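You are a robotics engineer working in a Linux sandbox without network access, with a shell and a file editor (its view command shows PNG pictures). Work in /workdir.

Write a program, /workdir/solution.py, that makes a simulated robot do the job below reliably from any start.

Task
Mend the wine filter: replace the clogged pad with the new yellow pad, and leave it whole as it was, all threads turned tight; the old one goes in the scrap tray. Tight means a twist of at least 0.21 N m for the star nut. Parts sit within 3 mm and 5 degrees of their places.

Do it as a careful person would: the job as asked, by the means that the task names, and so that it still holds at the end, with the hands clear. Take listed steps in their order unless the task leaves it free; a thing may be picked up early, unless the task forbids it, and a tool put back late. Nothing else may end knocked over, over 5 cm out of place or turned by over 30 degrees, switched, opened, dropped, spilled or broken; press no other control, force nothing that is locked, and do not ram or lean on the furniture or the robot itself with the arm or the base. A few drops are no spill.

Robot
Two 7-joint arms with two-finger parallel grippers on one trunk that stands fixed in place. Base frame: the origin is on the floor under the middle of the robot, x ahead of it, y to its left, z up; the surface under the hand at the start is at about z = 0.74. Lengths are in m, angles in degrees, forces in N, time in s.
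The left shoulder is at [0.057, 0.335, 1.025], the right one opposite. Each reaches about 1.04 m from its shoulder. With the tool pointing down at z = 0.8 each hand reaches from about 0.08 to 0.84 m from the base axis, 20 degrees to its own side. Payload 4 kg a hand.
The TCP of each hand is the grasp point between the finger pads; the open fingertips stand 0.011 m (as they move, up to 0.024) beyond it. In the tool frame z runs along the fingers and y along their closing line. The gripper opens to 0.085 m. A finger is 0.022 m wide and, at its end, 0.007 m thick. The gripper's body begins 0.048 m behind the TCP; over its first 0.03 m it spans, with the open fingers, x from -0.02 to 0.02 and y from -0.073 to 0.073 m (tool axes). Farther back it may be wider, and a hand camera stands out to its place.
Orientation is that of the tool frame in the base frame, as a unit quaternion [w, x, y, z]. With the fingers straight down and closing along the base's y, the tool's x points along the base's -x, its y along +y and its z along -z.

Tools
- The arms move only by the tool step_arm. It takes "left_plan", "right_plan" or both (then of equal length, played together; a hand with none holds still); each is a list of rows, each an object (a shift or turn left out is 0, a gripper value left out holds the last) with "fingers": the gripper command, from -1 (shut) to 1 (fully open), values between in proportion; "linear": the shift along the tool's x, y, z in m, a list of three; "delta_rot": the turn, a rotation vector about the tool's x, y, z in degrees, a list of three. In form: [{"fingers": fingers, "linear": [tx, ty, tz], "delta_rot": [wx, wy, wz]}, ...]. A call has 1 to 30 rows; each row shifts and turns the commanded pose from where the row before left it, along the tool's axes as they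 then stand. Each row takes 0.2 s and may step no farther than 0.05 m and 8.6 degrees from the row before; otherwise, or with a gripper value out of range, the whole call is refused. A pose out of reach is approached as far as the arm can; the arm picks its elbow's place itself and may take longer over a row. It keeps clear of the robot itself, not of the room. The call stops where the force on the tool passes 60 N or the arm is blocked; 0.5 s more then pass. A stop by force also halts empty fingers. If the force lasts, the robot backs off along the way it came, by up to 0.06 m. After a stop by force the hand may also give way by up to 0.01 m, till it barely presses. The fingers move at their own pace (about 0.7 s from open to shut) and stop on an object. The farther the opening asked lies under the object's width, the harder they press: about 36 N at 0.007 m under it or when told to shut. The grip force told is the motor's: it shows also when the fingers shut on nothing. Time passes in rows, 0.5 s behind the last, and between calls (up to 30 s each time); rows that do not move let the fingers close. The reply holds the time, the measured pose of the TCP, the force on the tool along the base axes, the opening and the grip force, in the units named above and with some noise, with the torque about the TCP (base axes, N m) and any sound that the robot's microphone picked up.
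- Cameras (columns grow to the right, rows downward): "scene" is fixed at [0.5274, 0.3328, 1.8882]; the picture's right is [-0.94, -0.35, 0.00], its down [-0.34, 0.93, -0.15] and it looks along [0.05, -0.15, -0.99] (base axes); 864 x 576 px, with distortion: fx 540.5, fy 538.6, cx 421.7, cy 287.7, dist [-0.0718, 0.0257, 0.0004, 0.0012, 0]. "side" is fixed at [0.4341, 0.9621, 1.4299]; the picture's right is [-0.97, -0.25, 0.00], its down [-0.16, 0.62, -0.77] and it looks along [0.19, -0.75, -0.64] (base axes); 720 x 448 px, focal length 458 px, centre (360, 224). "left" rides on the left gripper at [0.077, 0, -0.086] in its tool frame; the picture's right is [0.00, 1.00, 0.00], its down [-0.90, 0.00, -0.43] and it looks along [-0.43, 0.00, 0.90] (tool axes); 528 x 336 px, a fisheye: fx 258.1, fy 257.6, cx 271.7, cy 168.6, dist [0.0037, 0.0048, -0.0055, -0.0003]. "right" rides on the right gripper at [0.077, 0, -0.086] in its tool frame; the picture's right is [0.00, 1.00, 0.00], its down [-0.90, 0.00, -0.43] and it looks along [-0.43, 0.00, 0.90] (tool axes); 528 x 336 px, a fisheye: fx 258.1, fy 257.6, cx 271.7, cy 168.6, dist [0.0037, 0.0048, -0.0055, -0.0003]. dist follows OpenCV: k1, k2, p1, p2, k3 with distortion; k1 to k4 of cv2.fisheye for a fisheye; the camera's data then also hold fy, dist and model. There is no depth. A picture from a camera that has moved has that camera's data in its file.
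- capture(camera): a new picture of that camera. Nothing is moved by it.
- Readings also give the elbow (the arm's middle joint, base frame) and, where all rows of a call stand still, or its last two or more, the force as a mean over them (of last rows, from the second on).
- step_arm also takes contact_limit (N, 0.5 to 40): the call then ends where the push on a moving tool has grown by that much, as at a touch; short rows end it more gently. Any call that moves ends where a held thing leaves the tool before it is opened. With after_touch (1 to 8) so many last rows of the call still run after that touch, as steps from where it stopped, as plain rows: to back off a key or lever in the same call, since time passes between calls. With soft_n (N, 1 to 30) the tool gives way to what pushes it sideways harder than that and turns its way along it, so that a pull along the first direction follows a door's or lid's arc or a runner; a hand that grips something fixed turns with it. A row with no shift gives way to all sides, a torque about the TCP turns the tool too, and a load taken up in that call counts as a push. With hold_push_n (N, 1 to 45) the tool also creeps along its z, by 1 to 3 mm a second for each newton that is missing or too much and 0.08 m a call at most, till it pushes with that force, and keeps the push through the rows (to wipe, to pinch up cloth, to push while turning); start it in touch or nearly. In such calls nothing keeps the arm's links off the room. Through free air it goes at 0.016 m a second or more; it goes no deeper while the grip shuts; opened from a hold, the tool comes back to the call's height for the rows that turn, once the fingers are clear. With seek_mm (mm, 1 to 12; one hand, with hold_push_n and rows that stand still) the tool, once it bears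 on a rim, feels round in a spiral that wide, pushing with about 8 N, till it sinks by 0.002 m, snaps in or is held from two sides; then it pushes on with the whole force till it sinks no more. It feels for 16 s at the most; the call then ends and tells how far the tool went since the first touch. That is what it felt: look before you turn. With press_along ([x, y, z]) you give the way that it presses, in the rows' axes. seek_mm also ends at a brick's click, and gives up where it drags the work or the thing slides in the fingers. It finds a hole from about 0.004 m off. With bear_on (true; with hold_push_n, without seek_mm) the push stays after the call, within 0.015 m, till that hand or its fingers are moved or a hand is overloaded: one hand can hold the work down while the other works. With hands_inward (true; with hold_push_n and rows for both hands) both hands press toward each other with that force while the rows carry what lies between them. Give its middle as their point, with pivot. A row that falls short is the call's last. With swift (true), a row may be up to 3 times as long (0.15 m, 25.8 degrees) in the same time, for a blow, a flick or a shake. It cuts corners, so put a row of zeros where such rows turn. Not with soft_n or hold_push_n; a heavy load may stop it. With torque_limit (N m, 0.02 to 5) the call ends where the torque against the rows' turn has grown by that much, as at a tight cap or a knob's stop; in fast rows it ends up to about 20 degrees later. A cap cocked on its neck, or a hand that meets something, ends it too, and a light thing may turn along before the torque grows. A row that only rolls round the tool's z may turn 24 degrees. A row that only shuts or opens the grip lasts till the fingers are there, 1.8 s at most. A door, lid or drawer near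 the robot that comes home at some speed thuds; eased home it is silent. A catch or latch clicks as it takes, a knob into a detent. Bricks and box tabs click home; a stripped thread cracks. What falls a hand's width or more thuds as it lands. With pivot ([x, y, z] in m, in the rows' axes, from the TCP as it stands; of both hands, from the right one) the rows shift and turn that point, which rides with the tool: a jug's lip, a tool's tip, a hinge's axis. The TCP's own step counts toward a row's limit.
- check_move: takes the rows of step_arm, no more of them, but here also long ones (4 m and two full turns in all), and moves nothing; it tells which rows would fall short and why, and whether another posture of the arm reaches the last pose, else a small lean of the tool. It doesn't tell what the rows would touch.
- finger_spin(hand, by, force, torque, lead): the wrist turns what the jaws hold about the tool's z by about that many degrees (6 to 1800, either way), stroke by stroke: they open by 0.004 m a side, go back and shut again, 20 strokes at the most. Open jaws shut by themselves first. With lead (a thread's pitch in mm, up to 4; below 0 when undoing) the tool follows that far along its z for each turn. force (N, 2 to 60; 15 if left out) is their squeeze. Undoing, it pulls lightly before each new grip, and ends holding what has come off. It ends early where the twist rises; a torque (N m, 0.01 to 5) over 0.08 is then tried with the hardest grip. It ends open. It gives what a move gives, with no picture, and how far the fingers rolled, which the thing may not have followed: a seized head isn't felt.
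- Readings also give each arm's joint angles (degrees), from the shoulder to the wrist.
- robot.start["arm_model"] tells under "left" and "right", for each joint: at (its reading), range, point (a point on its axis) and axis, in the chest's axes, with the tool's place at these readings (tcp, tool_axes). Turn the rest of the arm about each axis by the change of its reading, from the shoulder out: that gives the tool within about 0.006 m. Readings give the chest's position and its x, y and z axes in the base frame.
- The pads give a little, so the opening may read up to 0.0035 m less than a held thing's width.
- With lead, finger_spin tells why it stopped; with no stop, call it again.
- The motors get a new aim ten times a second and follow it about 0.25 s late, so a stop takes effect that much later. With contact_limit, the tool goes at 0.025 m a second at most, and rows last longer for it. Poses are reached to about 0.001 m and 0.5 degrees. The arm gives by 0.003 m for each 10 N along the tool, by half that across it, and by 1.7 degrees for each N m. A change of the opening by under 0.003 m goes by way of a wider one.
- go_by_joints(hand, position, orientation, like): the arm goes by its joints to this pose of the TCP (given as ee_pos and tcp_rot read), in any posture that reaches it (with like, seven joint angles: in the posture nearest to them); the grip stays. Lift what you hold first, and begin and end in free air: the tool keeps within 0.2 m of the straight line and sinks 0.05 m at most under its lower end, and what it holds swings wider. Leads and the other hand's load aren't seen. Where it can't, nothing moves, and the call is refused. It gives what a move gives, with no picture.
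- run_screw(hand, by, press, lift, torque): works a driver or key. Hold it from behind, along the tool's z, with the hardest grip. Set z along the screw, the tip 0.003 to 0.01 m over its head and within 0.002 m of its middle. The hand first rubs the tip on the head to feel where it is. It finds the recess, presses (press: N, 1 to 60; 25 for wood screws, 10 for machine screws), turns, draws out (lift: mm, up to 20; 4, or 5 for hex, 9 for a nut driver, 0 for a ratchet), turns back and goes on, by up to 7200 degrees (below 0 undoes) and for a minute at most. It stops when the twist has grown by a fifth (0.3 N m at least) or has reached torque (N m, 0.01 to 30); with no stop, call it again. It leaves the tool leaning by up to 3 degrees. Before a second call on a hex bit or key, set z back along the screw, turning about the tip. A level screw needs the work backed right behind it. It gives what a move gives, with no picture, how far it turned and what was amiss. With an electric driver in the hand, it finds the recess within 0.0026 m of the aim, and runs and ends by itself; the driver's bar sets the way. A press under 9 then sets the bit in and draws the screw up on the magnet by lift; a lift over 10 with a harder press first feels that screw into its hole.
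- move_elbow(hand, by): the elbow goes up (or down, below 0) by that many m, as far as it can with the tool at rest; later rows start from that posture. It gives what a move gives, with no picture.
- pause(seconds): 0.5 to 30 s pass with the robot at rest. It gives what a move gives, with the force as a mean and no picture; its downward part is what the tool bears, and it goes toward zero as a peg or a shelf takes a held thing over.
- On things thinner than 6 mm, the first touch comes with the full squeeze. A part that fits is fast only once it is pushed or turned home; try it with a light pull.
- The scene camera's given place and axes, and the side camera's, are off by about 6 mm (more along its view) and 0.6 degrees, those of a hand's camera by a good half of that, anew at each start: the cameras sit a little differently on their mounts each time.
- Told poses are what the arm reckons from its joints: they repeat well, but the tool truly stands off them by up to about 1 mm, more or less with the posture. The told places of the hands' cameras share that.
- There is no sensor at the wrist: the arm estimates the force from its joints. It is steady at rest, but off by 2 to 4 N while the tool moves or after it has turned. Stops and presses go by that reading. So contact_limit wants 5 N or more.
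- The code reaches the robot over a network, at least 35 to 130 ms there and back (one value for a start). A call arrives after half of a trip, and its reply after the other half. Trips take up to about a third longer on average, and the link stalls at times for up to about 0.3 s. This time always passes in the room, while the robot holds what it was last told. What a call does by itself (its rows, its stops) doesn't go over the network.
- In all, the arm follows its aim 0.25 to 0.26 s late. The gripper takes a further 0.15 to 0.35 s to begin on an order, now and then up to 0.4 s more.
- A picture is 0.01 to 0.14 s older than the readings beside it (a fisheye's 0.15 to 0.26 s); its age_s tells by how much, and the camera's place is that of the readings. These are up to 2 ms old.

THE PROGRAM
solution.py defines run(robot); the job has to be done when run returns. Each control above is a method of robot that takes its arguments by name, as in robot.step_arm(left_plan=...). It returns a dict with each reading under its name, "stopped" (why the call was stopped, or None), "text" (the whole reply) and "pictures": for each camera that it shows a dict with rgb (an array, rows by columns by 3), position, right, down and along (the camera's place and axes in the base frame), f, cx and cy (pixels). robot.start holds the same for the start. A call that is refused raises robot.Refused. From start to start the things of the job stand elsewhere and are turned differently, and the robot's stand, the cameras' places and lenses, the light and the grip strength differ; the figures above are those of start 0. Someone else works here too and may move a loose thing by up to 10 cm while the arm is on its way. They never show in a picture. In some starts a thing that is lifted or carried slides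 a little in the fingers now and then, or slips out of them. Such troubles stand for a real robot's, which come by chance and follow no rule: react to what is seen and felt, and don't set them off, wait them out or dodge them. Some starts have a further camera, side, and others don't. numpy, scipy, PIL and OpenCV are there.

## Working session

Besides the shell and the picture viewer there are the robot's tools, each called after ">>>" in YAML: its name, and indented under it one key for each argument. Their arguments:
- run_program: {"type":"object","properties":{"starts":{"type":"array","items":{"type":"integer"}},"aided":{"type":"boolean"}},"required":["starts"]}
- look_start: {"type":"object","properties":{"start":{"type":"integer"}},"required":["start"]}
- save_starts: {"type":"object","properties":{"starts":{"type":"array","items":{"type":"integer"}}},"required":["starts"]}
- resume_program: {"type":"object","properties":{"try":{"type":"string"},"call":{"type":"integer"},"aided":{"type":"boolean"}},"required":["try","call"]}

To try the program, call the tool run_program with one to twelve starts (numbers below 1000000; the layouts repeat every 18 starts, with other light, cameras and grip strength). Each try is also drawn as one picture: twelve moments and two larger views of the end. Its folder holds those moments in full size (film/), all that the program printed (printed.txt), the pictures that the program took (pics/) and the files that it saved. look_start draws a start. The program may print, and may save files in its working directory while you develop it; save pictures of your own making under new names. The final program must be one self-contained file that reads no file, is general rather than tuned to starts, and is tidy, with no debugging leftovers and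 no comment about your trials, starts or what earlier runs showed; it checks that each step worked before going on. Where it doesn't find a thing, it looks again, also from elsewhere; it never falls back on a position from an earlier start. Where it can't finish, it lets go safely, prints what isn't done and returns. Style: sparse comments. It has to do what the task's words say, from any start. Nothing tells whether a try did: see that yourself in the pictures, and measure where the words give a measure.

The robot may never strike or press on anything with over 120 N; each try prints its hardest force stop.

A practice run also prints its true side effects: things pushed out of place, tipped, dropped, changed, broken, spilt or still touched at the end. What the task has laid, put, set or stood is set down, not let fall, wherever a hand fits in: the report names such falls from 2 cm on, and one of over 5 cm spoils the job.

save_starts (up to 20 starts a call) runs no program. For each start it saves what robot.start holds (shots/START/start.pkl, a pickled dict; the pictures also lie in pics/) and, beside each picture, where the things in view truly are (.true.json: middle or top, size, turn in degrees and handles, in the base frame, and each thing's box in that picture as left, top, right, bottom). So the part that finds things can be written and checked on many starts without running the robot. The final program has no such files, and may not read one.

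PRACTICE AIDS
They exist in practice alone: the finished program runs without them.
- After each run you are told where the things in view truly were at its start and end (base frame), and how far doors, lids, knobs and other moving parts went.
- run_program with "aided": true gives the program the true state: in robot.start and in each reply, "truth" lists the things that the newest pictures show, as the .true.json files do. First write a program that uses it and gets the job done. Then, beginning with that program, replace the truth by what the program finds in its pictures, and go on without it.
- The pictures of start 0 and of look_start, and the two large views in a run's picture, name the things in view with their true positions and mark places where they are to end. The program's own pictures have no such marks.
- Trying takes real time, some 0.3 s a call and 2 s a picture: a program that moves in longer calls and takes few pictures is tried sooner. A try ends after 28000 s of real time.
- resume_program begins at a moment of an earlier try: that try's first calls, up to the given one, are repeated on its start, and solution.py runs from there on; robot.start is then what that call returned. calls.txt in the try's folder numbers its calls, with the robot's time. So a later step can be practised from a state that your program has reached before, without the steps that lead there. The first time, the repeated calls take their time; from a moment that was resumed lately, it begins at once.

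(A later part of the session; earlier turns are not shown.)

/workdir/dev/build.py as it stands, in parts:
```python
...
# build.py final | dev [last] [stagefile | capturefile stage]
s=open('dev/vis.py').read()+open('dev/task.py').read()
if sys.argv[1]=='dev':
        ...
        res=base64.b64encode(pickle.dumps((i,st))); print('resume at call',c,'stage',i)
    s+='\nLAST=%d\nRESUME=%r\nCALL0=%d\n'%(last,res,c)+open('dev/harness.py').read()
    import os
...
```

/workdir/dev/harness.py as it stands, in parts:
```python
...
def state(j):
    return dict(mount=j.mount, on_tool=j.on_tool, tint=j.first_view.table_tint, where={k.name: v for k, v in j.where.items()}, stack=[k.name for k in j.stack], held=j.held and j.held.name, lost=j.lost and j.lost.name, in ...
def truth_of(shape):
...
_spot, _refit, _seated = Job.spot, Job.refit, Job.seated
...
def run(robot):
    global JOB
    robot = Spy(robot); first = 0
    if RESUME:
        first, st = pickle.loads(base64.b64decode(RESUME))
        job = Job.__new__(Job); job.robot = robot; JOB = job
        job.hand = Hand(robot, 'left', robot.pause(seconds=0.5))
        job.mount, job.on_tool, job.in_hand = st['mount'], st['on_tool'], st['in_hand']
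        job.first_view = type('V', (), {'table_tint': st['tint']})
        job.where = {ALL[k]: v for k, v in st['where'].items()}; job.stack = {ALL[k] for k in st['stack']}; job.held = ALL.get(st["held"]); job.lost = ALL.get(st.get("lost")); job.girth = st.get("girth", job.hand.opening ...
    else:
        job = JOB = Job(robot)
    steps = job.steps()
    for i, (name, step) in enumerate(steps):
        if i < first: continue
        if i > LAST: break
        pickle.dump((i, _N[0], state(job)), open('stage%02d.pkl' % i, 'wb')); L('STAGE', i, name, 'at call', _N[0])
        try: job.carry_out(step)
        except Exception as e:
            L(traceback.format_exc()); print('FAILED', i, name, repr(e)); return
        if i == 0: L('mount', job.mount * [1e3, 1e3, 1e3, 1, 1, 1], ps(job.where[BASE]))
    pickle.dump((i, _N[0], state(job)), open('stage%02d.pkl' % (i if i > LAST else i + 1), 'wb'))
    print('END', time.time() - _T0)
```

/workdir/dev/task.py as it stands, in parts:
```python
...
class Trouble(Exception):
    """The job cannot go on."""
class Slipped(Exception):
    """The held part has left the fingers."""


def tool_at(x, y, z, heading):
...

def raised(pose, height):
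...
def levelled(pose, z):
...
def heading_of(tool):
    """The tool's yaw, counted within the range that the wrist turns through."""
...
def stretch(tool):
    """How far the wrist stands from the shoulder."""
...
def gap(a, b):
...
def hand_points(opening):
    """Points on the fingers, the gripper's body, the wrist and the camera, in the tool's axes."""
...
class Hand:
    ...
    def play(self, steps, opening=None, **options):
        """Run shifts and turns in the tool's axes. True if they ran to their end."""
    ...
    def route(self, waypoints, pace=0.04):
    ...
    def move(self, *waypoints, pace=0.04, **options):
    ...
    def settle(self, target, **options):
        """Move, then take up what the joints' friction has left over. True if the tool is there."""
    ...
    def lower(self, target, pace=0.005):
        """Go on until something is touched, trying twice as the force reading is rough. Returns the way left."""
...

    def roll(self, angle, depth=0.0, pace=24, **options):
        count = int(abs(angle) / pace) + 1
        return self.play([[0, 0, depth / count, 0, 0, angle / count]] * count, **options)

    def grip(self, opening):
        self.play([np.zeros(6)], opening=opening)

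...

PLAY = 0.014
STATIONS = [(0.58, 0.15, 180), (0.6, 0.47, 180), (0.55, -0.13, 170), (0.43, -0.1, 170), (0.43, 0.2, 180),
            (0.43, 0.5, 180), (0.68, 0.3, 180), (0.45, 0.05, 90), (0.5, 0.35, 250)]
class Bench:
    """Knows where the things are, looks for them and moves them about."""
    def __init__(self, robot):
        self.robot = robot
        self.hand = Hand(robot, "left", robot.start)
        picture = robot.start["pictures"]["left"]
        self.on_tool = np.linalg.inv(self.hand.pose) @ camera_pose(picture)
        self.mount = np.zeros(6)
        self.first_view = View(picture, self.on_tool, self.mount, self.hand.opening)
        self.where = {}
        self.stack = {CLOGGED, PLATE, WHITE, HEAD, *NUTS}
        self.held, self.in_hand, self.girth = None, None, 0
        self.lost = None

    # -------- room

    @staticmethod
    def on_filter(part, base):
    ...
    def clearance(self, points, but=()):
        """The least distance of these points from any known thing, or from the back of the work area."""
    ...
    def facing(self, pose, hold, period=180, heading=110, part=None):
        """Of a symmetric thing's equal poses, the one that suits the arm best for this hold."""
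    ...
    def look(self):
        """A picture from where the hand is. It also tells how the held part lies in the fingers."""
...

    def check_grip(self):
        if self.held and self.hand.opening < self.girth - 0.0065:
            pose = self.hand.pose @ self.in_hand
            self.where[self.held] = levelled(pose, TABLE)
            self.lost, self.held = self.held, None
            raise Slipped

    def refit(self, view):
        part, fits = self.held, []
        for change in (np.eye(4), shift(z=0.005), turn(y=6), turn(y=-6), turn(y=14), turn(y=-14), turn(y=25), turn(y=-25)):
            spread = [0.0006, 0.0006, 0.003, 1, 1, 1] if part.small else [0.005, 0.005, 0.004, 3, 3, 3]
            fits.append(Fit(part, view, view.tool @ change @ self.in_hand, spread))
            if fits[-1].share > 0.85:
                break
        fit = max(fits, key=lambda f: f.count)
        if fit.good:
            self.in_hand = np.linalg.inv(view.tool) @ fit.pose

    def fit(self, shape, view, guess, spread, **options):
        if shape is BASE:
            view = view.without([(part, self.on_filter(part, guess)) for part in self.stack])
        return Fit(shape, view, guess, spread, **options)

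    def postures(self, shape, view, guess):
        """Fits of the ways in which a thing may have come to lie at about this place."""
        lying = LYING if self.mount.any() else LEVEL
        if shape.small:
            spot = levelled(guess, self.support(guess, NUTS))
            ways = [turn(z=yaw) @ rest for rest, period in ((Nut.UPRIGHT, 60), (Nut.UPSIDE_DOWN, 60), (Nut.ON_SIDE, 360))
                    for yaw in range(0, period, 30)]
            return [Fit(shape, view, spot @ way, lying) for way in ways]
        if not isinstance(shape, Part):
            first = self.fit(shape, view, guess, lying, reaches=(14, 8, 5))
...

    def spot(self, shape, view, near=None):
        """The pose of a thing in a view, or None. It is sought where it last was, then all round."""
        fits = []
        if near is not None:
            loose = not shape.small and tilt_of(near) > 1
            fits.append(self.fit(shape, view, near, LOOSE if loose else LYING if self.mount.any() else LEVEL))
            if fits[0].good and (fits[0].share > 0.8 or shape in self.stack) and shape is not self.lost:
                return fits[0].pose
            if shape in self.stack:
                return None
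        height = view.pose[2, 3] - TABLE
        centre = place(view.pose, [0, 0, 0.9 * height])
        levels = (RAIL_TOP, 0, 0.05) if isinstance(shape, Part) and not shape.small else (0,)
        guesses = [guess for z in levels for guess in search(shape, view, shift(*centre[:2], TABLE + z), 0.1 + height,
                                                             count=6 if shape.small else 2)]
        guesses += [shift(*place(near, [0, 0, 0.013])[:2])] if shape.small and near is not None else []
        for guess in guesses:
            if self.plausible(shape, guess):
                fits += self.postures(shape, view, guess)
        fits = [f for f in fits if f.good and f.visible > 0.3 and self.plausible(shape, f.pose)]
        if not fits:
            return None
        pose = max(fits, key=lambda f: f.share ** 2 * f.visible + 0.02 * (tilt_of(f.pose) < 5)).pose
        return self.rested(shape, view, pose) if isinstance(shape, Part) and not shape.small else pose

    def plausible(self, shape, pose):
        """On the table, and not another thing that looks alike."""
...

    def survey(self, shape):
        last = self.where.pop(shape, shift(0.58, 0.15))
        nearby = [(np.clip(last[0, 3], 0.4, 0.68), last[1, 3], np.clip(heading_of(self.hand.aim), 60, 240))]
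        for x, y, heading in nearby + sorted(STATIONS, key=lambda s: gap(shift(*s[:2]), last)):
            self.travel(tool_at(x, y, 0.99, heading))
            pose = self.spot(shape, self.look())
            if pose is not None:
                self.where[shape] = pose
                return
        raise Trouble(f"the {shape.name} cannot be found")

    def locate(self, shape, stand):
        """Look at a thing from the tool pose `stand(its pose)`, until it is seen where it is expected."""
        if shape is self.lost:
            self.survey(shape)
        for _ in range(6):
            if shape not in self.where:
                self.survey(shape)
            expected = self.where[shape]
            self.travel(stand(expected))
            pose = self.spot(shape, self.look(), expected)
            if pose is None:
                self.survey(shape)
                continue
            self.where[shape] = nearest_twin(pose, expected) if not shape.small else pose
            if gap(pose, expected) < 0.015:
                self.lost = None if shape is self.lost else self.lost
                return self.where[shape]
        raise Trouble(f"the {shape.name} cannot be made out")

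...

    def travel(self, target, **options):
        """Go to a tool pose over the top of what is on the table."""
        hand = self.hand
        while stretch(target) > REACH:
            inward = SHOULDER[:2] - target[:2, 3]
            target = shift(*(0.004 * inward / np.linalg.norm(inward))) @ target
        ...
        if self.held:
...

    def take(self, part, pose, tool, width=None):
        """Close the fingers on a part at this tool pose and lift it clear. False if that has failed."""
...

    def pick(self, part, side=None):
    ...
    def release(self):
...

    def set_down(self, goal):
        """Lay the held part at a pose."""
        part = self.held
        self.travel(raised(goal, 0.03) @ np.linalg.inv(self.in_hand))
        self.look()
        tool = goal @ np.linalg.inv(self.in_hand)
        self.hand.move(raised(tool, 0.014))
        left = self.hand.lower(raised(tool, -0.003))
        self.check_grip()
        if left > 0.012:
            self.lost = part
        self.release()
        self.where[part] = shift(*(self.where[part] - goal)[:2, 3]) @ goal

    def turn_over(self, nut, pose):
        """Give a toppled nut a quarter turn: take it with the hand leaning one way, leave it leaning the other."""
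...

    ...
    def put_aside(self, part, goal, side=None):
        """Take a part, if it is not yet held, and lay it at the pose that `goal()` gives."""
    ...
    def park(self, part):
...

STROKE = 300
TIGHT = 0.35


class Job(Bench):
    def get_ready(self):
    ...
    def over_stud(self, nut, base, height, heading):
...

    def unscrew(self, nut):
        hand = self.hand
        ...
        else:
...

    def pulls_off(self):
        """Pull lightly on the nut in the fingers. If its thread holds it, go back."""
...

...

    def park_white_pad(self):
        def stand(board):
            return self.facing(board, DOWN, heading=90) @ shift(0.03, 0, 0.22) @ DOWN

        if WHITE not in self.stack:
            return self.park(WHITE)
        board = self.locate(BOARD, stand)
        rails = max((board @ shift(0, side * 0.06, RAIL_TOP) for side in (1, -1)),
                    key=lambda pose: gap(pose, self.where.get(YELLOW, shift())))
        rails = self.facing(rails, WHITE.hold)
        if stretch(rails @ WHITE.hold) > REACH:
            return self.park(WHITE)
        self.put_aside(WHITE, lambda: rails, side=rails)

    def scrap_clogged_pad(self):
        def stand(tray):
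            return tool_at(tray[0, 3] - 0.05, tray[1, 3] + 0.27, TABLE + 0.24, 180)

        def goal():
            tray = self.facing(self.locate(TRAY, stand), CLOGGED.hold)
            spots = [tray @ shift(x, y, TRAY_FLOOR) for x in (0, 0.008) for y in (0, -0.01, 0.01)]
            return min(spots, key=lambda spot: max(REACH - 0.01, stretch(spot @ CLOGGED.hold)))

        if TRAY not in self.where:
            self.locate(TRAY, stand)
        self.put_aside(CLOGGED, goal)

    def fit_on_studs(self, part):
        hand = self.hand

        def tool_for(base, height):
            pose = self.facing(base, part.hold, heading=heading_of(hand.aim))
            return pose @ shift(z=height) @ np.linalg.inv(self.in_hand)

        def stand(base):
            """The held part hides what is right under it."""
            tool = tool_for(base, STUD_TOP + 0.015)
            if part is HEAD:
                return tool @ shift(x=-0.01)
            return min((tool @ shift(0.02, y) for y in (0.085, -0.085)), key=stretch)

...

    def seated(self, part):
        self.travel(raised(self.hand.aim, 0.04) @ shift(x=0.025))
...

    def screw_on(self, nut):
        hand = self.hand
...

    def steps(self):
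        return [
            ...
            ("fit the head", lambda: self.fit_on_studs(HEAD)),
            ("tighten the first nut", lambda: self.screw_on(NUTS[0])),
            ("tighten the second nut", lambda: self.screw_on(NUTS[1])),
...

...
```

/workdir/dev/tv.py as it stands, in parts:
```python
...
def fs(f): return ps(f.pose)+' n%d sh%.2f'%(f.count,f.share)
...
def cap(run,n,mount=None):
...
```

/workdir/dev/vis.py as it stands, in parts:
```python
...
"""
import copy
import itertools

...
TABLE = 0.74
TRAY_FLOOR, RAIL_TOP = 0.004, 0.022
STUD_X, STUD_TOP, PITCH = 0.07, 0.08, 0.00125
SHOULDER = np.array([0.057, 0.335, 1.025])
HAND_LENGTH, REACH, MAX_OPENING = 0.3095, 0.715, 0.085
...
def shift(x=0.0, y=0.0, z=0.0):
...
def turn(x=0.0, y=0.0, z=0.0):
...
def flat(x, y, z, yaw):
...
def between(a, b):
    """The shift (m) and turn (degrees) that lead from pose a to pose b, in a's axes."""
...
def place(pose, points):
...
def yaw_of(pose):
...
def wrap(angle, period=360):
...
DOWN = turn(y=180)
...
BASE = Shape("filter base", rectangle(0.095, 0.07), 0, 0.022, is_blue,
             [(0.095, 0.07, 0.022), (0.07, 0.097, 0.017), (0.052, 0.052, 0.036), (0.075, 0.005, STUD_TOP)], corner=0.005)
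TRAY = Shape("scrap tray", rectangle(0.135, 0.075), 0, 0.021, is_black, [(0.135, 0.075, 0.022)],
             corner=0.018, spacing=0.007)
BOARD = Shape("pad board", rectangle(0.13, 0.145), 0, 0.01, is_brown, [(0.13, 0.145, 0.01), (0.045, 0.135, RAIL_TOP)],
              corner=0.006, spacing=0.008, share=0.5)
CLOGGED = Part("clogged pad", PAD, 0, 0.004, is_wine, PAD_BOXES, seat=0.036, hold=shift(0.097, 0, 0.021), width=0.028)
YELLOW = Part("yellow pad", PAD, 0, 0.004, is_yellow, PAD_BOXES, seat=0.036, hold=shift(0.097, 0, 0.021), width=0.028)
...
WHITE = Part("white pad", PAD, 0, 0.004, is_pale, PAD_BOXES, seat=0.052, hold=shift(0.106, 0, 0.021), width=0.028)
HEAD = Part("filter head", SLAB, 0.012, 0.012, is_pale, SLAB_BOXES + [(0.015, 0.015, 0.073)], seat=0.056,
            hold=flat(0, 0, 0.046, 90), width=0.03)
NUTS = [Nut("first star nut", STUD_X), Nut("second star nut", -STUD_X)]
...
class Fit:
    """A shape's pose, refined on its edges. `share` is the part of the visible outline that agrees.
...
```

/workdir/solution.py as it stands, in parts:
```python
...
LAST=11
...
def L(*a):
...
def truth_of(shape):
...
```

View /workdir/pics/m.png

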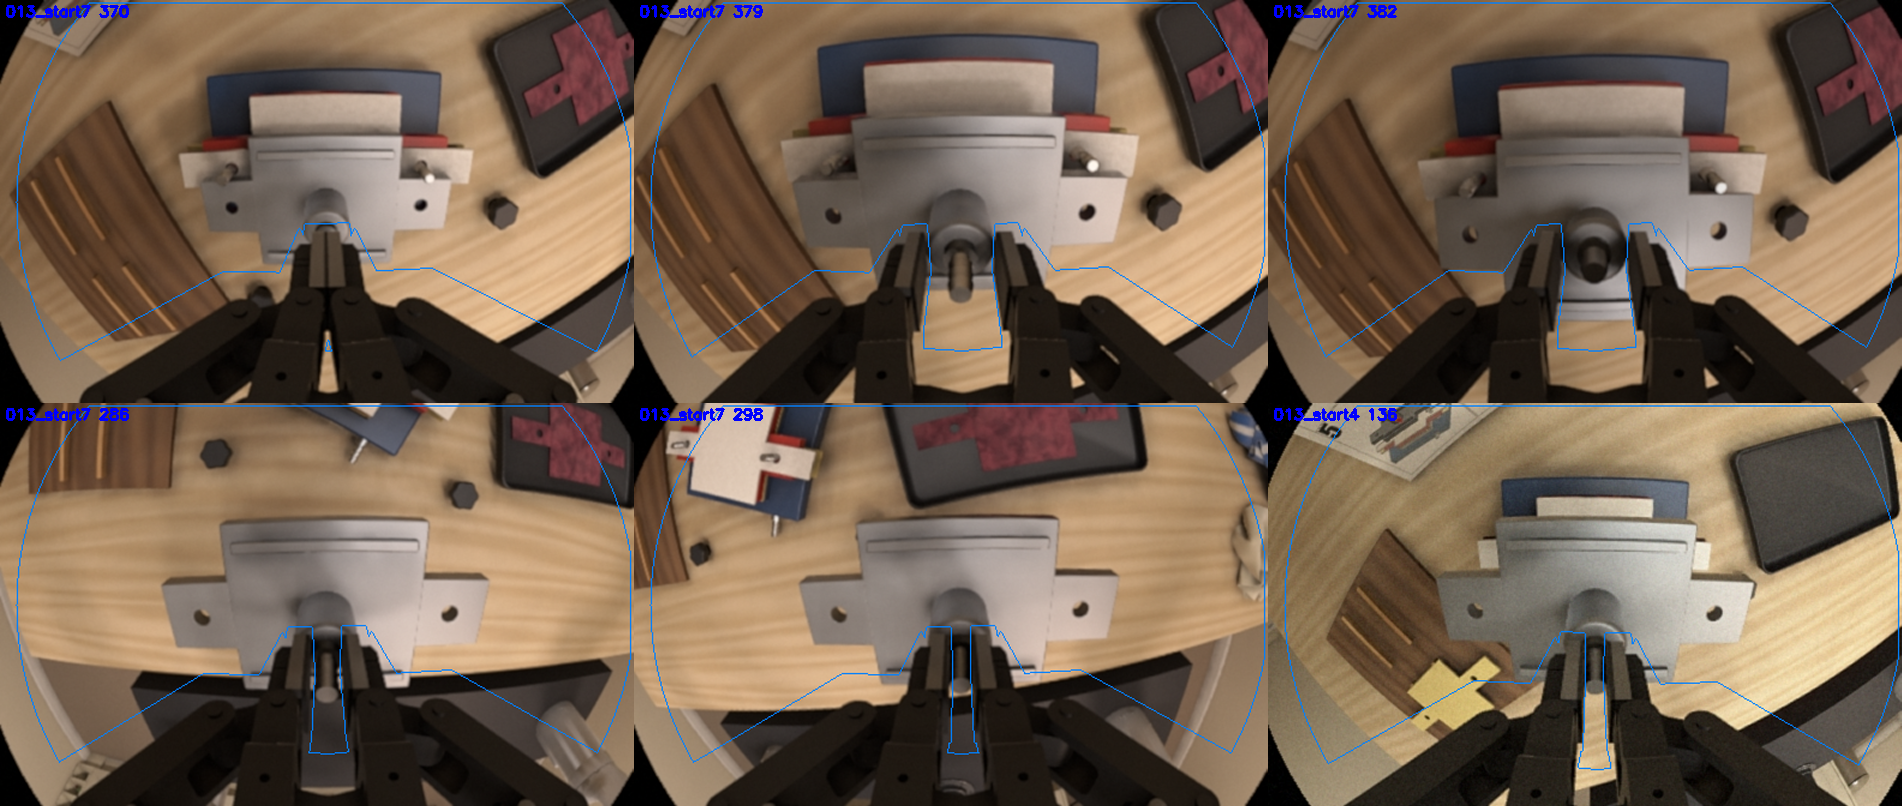

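```bash
cd /workdir && cp dev/task.py dev/task_v1.py && python3 - <<'E'
s=open('dev/task.py').read()
def rep(a,b,n=1):
    global s
    assert s.count(a)==n,(s.count(a),a)
    s=s.replace(a,b)
def between_(a,b,new):
    global s
    i=s.index(a); j=s.index(b,i) if b else len(s)
    s=s[:i]+new+s[j:]

rep('"""The held part has left the fingers."""','"""The held part has left its place in the fingers."""')
between_('    def roll(self, angle','    def grip(self','''    def roll(self, angle, depth=0.0, about=(0, 0)):
        count = int(abs(angle) / 24) + 1
        step = shift(*about, depth / count) @ turn(z=angle / count) @ np.linalg.inv(shift(*about))
        return self.play([np.r_[step[:3, 3], 0, 0, angle / count]] * count)

''')
rep('''        self.held, self.in_hand, self.girth = None, None, 0
        self.lost = None
''','''        self.held, self.in_hand, self.girth = None, None, 0
        self.doubt = 0  # how much lower than in_hand tells the held part may hang
        self.lost = None
        self.flats = dict.fromkeys(NUTS, 0)
''')
between_('    def check_grip(self)','    def fit(self, shape','''    def check_grip(self):
        hand, part = self.hand, self.held
        if part and hand.opening < self.girth - 0.0065:
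            hand.grip(0)
            self.girth, self.doubt = hand.opening, SLIDE
            if hand.opening < 0.003:
                self.where[part] = levelled(hand.pose @ self.in_hand, TABLE)
                self.lost, self.held = part, None
            raise Slipped(f"the {part.name} has slipped")

    def refit(self, view):
        part, fits = self.held, []
        slides = (0, 0.005, 0.012, 0.02, 0.03, 0.04) if part is HEAD else (0, 0.005)
        spread = [0.0006, 0.0006, 0.003, 1, 1, 1] if part.small else [0.005, 0.005, 0.004, 3, 3, 3]
        for swing, slide in itertools.product((0, 6, -6, 14, -14, 25, -25), slides):
            change = shift(z=0.015) @ turn(y=swing) @ shift(z=slide - 0.015)
            fits.append(Fit(part, view, view.tool @ change @ self.in_hand, spread))
            if fits[-1].good and fits[-1].share > 0.85:
                break
        fit = max(fits, key=lambda f: f.good * f.count * f.share)
        self.doubt = 0 if fit.good else SLIDE
        if fit.good:
            self.in_hand = np.linalg.inv(view.tool) @ fit.pose

    def sits_well(self):
        part = self.held
        error = between(part.hold, np.linalg.inv(self.in_hand))
        aside, swing = (0.003, 3) if part.small else (0.008, 5 if part is HEAD else 15)
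        return (not self.doubt and np.abs(error[:2]).max() < aside and abs(error[2]) < 0.008
                and np.linalg.norm(error[3:5]) < swing)

''')
rep('def spot(self, shape, view, near=None):','def spot(self, shape, view, near=None, share=0):')
rep('fits = [f for f in fits if f.good and f.visible > 0.3 and self.plausible(shape, f.pose)]','fits = [f for f in fits if f.good and f.share > share and f.visible > 0.3 and self.plausible(shape, f.pose)]')
between_('    def survey(self','    def locate(self','''    def survey(self, shape):
        """Look round the table for a thing. A poor match counts only if no view shows a good one."""
        last = self.where.pop(shape, shift(0.58, 0.15))
        nearby = [(np.clip(last[0, 3], 0.4, 0.68), last[1, 3], np.clip(heading_of(self.hand.aim), 60, 240))]
        views = []

        def sightings():
            for x, y, heading in nearby + sorted(STATIONS, key=lambda s: gap(shift(*s[:2]), last)):
                self.travel(tool_at(x, y, 0.99, heading))
                views.append(self.look())
                yield self.spot(shape, views[-1], share=shape.least_share + 0.2)
            yield from (self.spot(shape, view) for view in views)

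        for pose in sightings():
            if pose is not None:
                self.where[shape] = pose
                return
        raise Trouble(f"the {shape.name} cannot be found")

''')
between_('    def travel(self','    def take(self','''    def way_to(self, target):
        """Waypoints that lead over the top of what is on the table."""
        hand = self.hand
        points = hand_points(hand.opening)
        if self.held:
            points = np.r_[points, place(shift(z=self.doubt) @ self.in_hand, np.r_[self.held.rim(0)[::3], [[0, 0, 0]]])]
        margin = min(0.012, *(self.clearance(place(pose, points)) for pose in (hand.aim, target))) - 0.002

        def clear(waypoints):
            poses = itertools.accumulate(map(nudge, hand.route(waypoints, pace=0.015)), np.matmul)
            return all(self.clearance(place(hand.aim @ pose, points)) >= margin for pose in poses)

        near = gap(hand.aim, target) < 0.05 and np.abs(between(hand.aim, target)[3:]).max() < 35
        for floor in ([0] if near else []) + list(TABLE + np.arange(0.09, 0.18, 0.012)):
            lifts = [floor - place(pose, points)[:, 2].min() for pose in (hand.aim, target)]
            waypoints = [raised(pose, lift) for pose, lift in zip((hand.aim, target), lifts) if lift > 0.002] + [target]
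            if clear(waypoints):
                break
        return waypoints

    def travel(self, target, **options):
        while stretch(target) > REACH:
            inward = SHOULDER[:2] - target[:2, 3]
            target = shift(*(0.004 * inward / np.linalg.norm(inward))) @ target
        for _ in range(2):
            arrived = self.hand.move(*self.way_to(target), **options)
            self.check_grip()
            if arrived:
                break

''')
between_('    def set_down(self','    def turn_over(self','''    def set_down(self, goal):
        """Lay the held part at a pose."""
        part = self.held
        self.travel(raised(goal, 0.03 + self.doubt) @ np.linalg.inv(self.in_hand))
        self.look()
        tool = goal @ np.linalg.inv(self.in_hand)
        self.hand.move(raised(tool, 0.014 + self.doubt))
        left = self.hand.lower(raised(tool, -0.003))
        self.check_grip()
        if left > 0.012 or self.doubt:
            self.lost = part
        self.release()
        self.where[part] = shift(*(self.where[part] - goal)[:2, 3]) @ goal

''')
rep('PLAY = 0.014\n','PLAY, SLIDE = 0.014, 0.04\n')
rep('''STROKE = 300
TIGHT = 0.35
''','''STROKE = 300
THREAD = 2175  # degrees from where a nut's thread takes to where the nut bears
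NUT_OPEN, NUT_FIRM, NUT_LIGHT = 0.041, 0.02, 0.025
DITHER = 0.001 * np.array([(0, 0), (0, 0), (0, 1), (0, -1), (1, 0), (-1, 0), (0, 0)])
''')
between_('    def unscrew(self','    def pulls_off(self','''    def grasp_on_stud(self, nut, heading, squeeze, wind_up=False):
        """Close the fingers on the flats of a nut that is screwed on. Returns the filter's pose."""
        hand = self.hand
        level = nut.seat + nut.hold[2, 3]
        for _ in range(4):
            base = self.locate(BASE, self.over_filter)
            square = heading + wrap(yaw_of(base) + self.flats[nut] - heading, 60)
            self.travel(self.over_stud(nut, base, level + 0.04, square), opening=0.045)
            if wind_up:
                square -= 60 * ((170 - hand.wrist) // 70)
                hand.roll(heading_of(hand.aim) - square)
            hand.settle(self.over_stud(nut, base, level + 0.03, square))
            if hand.lower(self.over_stud(nut, base, level, square)) < 0.004:
                hand.settle(self.over_stud(nut, base, level, square))
                hand.grip(squeeze)
                if hand.opening > nut.width - 0.002:
                    return base
                hand.grip(0.045)
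            hand.slide(-0.04)
        raise Trouble(f"the fingers do not get round the {nut.name}")

    def unscrew(self, nut):
        hand = self.hand
        self.grasp_on_stud(nut, 80, NUT_FIRM, wind_up=True)
        level = nut.seat + nut.hold[2, 3]
        for turned in range(STROKE, 13 * STROKE, STROKE):
            rise = PITCH * STROKE / 360 * (turned < THREAD + STROKE)
            hand.roll(-STROKE, -rise)
            level += rise
            if turned > THREAD and self.pulls_off():
                break
            hand.grip(NUT_OPEN)
            hand.roll(STROKE, hand.pose[2, 3] - TABLE - level)
            hand.grip(NUT_FIRM)
        else:
            raise Trouble(f"the {nut.name} does not come off")
        self.held, self.in_hand, self.girth = nut, np.linalg.inv(nut.hold), nut.width
        self.stack.discard(nut)
        hand.slide(-0.008, pace=0.006)
        self.look()

''')
between_('    def park_white_pad(self','    def seated(self','''    def park_white_pad(self):
        """The free pair of rails on the board holds a pad so that its ears are easy to take."""
        def stand(board):
            return self.facing(board, DOWN, heading=90) @ shift(0.03, 0, 0.22) @ DOWN

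        if self.held is WHITE and self.doubt:
            return self.park(WHITE)
        board = self.locate(BOARD, stand)
        yellow = self.locate(YELLOW, lambda _: stand(board))
        rails = max((board @ shift(0, side * 0.06, RAIL_TOP) for side in (1, -1)), key=lambda pose: gap(pose, yellow))
        rails = self.facing(rails, WHITE.hold)
        if stretch(rails @ WHITE.hold) > REACH or abs(between(rails, yellow)[1]) < 0.108:
            return self.park(WHITE)
        self.put_aside(WHITE, lambda: rails, side=rails)

    def scrap_clogged_pad(self):
        def stand(tray):
            return tool_at(tray[0, 3] - 0.05, tray[1, 3] + 0.27, TABLE + 0.24, 180)

        def goal():
            tray = self.facing(self.locate(TRAY, stand), CLOGGED.hold)
            spots = [tray @ shift(x, y, TRAY_FLOOR) for x in (0, 0.008) for y in (0, -0.01, 0.01)]
            return min(spots, key=lambda spot: max(REACH - 0.01, stretch(spot @ CLOGGED.hold)))

        if TRAY not in self.where:
            self.locate(TRAY, stand)
        for _ in range(3):
            self.put_aside(CLOGGED, goal)
            pad = self.locate(CLOGGED, stand)
            rim = place(np.linalg.inv(self.locate(TRAY, stand)) @ pad, CLOGGED.rim(0))
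            if np.all(np.abs(rim) < TRAY.boxes[0]):
                return
        raise Trouble("the clogged pad does not go into the tray")

    def bring(self, part, stand):
        """Carry a part to the filter and measure that. A part that has slid is first laid down and taken anew."""
        for last_try in (False, False, True):
            if self.held is not part:
                self.pick(part)
            if last_try or self.sits_well():
                base = self.locate(BASE, stand)
                if last_try or self.sits_well():
                    return base
            self.park(part)

    def fit_on_studs(self, part):
        hand = self.hand

        def tool_for(base, height):
            pose = self.facing(base, part.hold, heading=heading_of(hand.aim))
            return pose @ shift(z=height) @ np.linalg.inv(self.in_hand)

        def stand(base):
            """The held part hides what is right under it."""
            tool = tool_for(base, STUD_TOP + 0.015)
            if part is HEAD:
                return tool @ shift(x=-0.01)
            return min((tool @ shift(0.02, y) for y in (0.085, -0.085)), key=stretch)

        for offset in DITHER:
            base = self.bring(part, stand) @ shift(*offset)
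            self.travel(tool_for(base, STUD_TOP + 0.013))
            hand.settle(tool_for(base, STUD_TOP + 0.004))
            hand.move(raised(hand.aim, -0.013), pace=0.003, contact_limit=7)
            self.look()
            pose = hand.pose @ self.in_hand
            holes = [[STUD_X, 0, 0], [-STUD_X, 0, 0]]
            on_studs = np.abs(np.abs(place(np.linalg.inv(base) @ pose, holes)[:, :2]) - [STUD_X, 0]).max() < 0.005
            if not on_studs or place(pose, holes)[:, 2].max() > TABLE + STUD_TOP - 0.004:
                hand.move(raised(hand.aim, 0.025), pace=0.008)
                continue
            hand.lower(raised(hand.aim, TABLE + part.seat - 0.002 - pose[2, 3]))
            self.release()
            if self.seated(part):
                return
        raise Trouble(f"the {part.name} does not go onto the studs")

''')
between_('    def screw_on(self','    def steps(self','''    def start_thread(self, nut):
        """Set a nut on its stud and give it a first stroke, until the thread holds it. Returns the filter's pose."""
        hand = self.hand

        def tool_for(height, heading):
            return self.over_stud(nut, shift(*offset) @ base, height, heading) @ shift(*-self.in_hand[:3, 3])

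        for offset in DITHER:
            base = self.bring(nut, self.over_filter)
            self.travel(tool_for(STUD_TOP + 0.012, 250))
            hand.roll(-160 - hand.wrist)
            self.look()
            heading = heading_of(hand.aim)
            hand.settle(tool_for(STUD_TOP + 0.004, heading))
            hand.lower(tool_for(STUD_TOP - 0.007, heading), pace=0.002)
            self.check_grip()
            if (hand.pose @ self.in_hand)[2, 3] < TABLE + STUD_TOP - 0.001:
                hand.roll(STROKE, PITCH * STROKE / 360, about=self.in_hand[:2, 3])
                if not self.pulls_off():
                    self.held = None
                    self.stack.add(nut)
                    return base
            hand.slide(-0.015)
        raise Trouble(f"the thread of the {nut.name} does not take")

    def screw_on(self, nut):
        """Run a nut down till it is about to bear."""
        hand = self.hand
        base = self.start_thread(nut)
        turned = STROKE
        while turned + 60 < THREAD:
            stroke = min(STROKE, (THREAD - turned) // 60 * 60)
            level = nut.seat + nut.hold[2, 3] + PITCH * (THREAD - turned) / 360
            hand.grip(NUT_OPEN)
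            hand.move(self.over_stud(nut, base, level, heading_of(hand.aim)))
            hand.roll(-stroke)
            hand.grip(NUT_LIGHT)
            if hand.opening < nut.width - 0.002:
                raise Trouble(f"the {nut.name} has left its stud")
            hand.roll(stroke, PITCH * stroke / 360)
            turned += stroke
        self.leave_nut(nut, base)

    def leave_nut(self, nut, base):
        self.flats[nut] = heading_of(self.hand.aim) - yaw_of(base)
        self.hand.grip(0.045)
        self.hand.slide(-0.04)

    def tighten(self, nut):
        """Turn a nut until its corners prise the lightly shut fingers apart, which takes some 0.5 N m.

        Returns how far the hand has turned, or None if the nut is still loose.
        """
        hand = self.hand
        base = self.grasp_on_stud(nut, 180, NUT_LIGHT)
        least = hand.opening
        for turned in range(6, 366, 6):
            hand.roll(6)
            least = min(least, hand.opening)
            if least < nut.width + 0.0015 and hand.opening > least + 0.0009:
                break
            if turned % 120 == 0:
                hand.grip(NUT_OPEN)
                hand.roll(-120)
                hand.grip(NUT_LIGHT)
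        else:
            turned = None
        self.leave_nut(nut, base)
        return turned

    def tighten_nuts(self):
        """In turn, until tightening one has left the other tight."""
        before = None
        for nut in NUTS[::-1] * 5:
            turned = self.tighten(nut)
            if before and turned and turned <= 18:
                return
            before = turned
        raise Trouble("the nuts do not get tight")

    def inspect(self):
        base = self.locate(BASE, self.over_filter)
        view = self.look()
        for part in (HEAD, *NUTS):
            seat = self.on_filter(part, base) @ turn(z=self.flats.get(part, 0))
            fit = Fit(part, view, seat)
            if not fit.good or gap(fit.pose, seat) > 0.003:
                raise Trouble(f"the {part.name} is not seen in its place")

    def withdraw(self):
        """Lay down what is still held, and take the hand out of the way."""
        hand = self.hand
        if self.held:
            with contextlib.suppress(Trouble, Slipped):
                self.park(self.held)
        if self.held:
            hand.lower(raised(hand.aim, TABLE - hand.aim[2, 3]))
            self.held = None
        hand.grip(min(hand.opening + 0.013, MAX_OPENING))
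        hand.move(raised(hand.aim, max(0, TABLE + 0.2 - hand.aim[2, 3])))
        self.travel(tool_at(0.45, 0.31, 1.08, heading_of(hand.aim)))

''')
between_('            ("tighten the first nut"',None,'''            ("screw on the first nut", lambda: self.screw_on(NUTS[0])),
            ("screw on the second nut", lambda: self.screw_on(NUTS[1])),
            ("tighten the nuts", self.tighten_nuts),
            ("check the filter", self.inspect),
        ]

    def carry_out(self, step):
        for _ in range(8):
            try:
                if self.held:
                    self.look()
                return step()
            except Slipped as slip:
                print(f"Starting the step again: {slip}.")
        raise Trouble("the part keeps slipping")


def run(robot):
    job = Job(robot)
    steps = job.steps()
    try:
        while steps:
            job.carry_out(steps[0][1])
            del steps[0]
        print("The filter is mended.")
    except (Trouble, robot.Refused) as trouble:
        print(f"Stopped, as {trouble}. Not done: {'; '.join(name for name, _ in steps)}.")
    job.withdraw()
''')
open('dev/task.py','w').write(s)
v=open('dev/vis.py').read()
v=v.replace('import copy\n','import contextlib\nimport copy\n')
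v=v.replace('hold=flat(0, 0, 0.046, 90), width=0.03)','hold=flat(0, 0, 0.046, 90), width=0.03, share=0.65)')
open('dev/vis.py','w').write(v)
h=open('dev/harness.py').read()
h=h.replace("girth=j.girth)","girth=j.girth, doubt=j.doubt, flats={k.name: v for k, v in j.flats.items()})")
h=h.replace("def spot(self, shape, view, near=None):\n    p = _spot(self, shape, view, near)","def spot(self, shape, view, near=None, **k):\n    p = _spot(self, shape, view, near, **k)")
h=h.replace('job.girth = st.get("girth", job.hand.opening)','job.girth = st.get("girth", job.hand.opening); job.doubt = st.get("doubt", 0); job.flats = {n: st.get("flats", {}).get(n.name, 0) for n in NUTS}')
h=h.replace("print('FAILED', i, name, repr(e)); return","print('FAILED', i, name, repr(e)); job.withdraw(); return")
h=h.replace("    print('END'","    if i == len(steps) - 1 <= LAST: job.withdraw()\n    print('END'")
h=h.replace("[([0.5","[([0.5")
open('dev/harness.py','w').write(h)
E
grep -h "spot filter head\|refit filter head" runs/01[23]_start*/log.txt | grep -o "sh[01]\.[0-9]*" | sort | uniq -c | tr '\n' ' '
cat > dev/t14.py <<'E'
from tv import *
exec(open('dev/task.py').read())
for run,n in (('013_start7',379),('013_start7',382),('013_start7',389),('013_start7',286),('013_start7',298),('013_start7',301),('013_start4',136),('013_start4',148)):
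    v=cap(run,n); j=Bench.__new__(Bench); j.held=HEAD; j.in_hand=np.linalg.inv(HEAD.hold); t=time.time(); j.refit(v)
    f=Fit(HEAD,v,v.tool@j.in_hand,reaches=(2,2))
    print(n,j.doubt,j.sits_well(),fs(f),between(HEAD.hold,np.linalg.inv(j.in_hand))*[1e3,1e3,1e3,1,1,1],[ (t['centre'],t['yaw'],t['tilt']) for t in v.truth if t['name']=='filter head'],'%.1f'%(time.time()-t))
E
python3 dev/t14.py
```

```text
      1 sh0.11       1 sh0.12       1 sh0.14       3 sh0.19       1 sh0.20       1 sh0.40       1 sh0.41       2 sh0.44       1 sh0.46       2 sh0.60       1 sh0.62       2 sh0.64       1 sh0.65       1 sh0.67       1 sh0.68       2 sh0.69       1 sh0.73       5 sh0.88       7 sh0.89       1 sh0.90       3 sh0.91       4 sh0.92       5 sh0.93      13 sh0.94      19 sh0.95       4 sh0.96       3 sh0.97       4 sh0.98      10 sh0.99      11 sh1.00 379 0 False (572.5 130.4 811.1 | yaw 60.75 rx -0.25 ry -0.30) n89 sh0.92 [ -0.42   0.44 -21.16   0.12   0.28   0.05] [([0.572, 0.131, 0.847], -119.0, 0)] 0.0
382 0 False (571.0 131.2 814.7 | yaw 60.79 rx 17.57 ry 0.44) n72 sh0.90 [ -5.39   0.82 -20.9    0.3   17.71   0.07] [([0.581, 0.126, 0.849], -119.0, 19)] 0.3
389 0.04 False (604.7 120.6 836.4 | yaw 61.25 rx -10.56 ry 5.80) n11 sh0.13 [0. 0. 0. 0. 0. 0.] [([0.597, 0.125, 0.852], -107.0, 21)] 0.4
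286 0 False (398.4 138.6 918.3 | yaw 90.45 rx -0.78 ry -0.13) n92 sh0.96 [  2.32   0.76 -26.08  -0.01  -0.7    0.17] [([0.398, 0.139, 0.955], -89.0, 1)] 0.0
298 0 False (428.8 -100.7 914.1 | yaw 80.45 rx -1.55 ry -0.38) n94 sh0.97 [  2.9    0.21 -30.29  -0.25  -1.45   0.45] [([0.429, -0.1, 0.95], -99.0, 0)] 0.0
301 0 False (621.5 114.7 834.4 | yaw 58.12 rx -5.14 ry -8.44) n87 sh0.91 [  1.88  -0.55 -30.12   0.47   0.26   0.82] [([0.617, 0.114, 0.87], -121.0, 9)] 0.1
136 0 False (658.9 155.9 907.9 | yaw 58.88 rx -2.28 ry -0.50) n93 sh0.93 [  4.28  -0.62 -35.7   -0.23  -2.22  -0.17] [([0.657, 0.157, 0.944], -121.0, 1)] 0.1
148 0 False (565.0 -28.5 844.6 | yaw 82.62 rx 6.95 ry -1.95) n96 sh0.96 [  3.37   0.92 -35.31   0.6   -1.73  -0.05] [([0.568, -0.03, 0.88], -98.0, 8)] 0.1
```

```bash
cd /workdir && sed -i 's/width=0.03, share=0.65)/width=0.03, share=0.75)/' dev/vis.py && sed -i 's/share=shape.least_share + 0.2)/share=0.75)/' dev/task.py && cat > dev/x2.py <<'E'

_screw=Job.screw_on
def exp(self, nut):
    if nut is not NUTS[0]: return _screw(self, nut)
    hand=self.hand
    hand.grip(NUT_LIGHT); hand.roll(60); self.leave_nut(nut, self.where[BASE])
Job.screw_on=exp
_leave=Job.leave_nut
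def leave(self, nut, base):
    _leave(self, nut, base); self.robot.capture(camera='left')
    L('   >> left', nut.name, self.flats[nut], truth_of(nut), truth_of(HEAD))
Job.leave_nut=leave
E
head -12 runs/018_start16/solution.py >/dev/null; grep -n "^LAST\|^CALL0" runs/018_start16/solution.py; ls runs/013_start16/c38*; X=dev/x2.py python3 dev/build.py dev 99 runs/013_start16/c382.pkl 11
```

```text
1234:LAST=11
1236:CALL0=382
runs/013_start16/c382.pkl
runs/013_start16/c387.pkl
resume at call 382 stage 11
```

>>> resume_program:
  try: "013_start16"
  call: 382
  aided: true

```text
start 16: the program ran to its end; ended at 859 s after 126 calls; force stops 0; side effects: none; picture: runs/019_start16/film.png
truly, at the start (base frame, m): filter base middle [0.596, 0.187, 0.78], turned -96.0 degrees; yellow pad middle [0.569, 0.474, 0.764], turned -87.0 degrees; red filter plate middle [0.61, 0.186, 0.786], turned -96.0 degrees; white pad middle [0.61, 0.186, 0.794], turned -96.0 degrees; filter head middle [0.61, 0.186, 0.832], turned -96.0 degrees; star nut middle [0.618, 0.256, 0.821], turned -96.0 degrees; star nut middle [0.602, 0.116, 0.821], turned -96.0 degrees; clogged pad middle [0.61, 0.186, 0.778], turned -96.0 degrees; scrap top [0.625, -0.152, 0.744], turned -68.0 degrees; scrap tray middle [0.625, -0.152, 0.751], turned -68.0 degrees
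truly, at the end (base frame, m): filter base middle [0.597, 0.187, 0.78], turned -96.0 degrees; yellow pad middle [0.611, 0.186, 0.778], turned -96.0 degrees; red filter plate middle [0.611, 0.186, 0.786], turned -96.0 degrees; white pad middle [0.611, 0.186, 0.794], turned -96.0 degrees; filter head middle [0.611, 0.185, 0.832], turned -96.0 degrees; star nut middle [0.618, 0.256, 0.821], turned 152.0 degrees; star nut middle [0.602, 0.116, 0.821], turned 92.0 degrees; clogged pad middle [0.628, -0.155, 0.746], turned -68.0 degrees; scrap top [0.626, -0.154, 0.744], turned -68.0 degrees; muslin middle [0.4, -0.533, 0.759], its own corners [[0.305, -0.573, 0.741], [0.348, -0.5, 0.741], [0.453, -0.508, 0.741], [0.394, -0.604, 0.742]], 23% lying open; blue glass cloth middle [0.576, -0.557, 0.76], its own corners [[0.573, -0.56, 0.741], [0.62, -0.44, 0.758], [0.628, -0.485, 0.771], [0.477, -0.613, 0.741]], 22% lying open; pad board middle [0.644, 0.478, 0.751], turned -87.0 degrees
END 328.5006721019745
```

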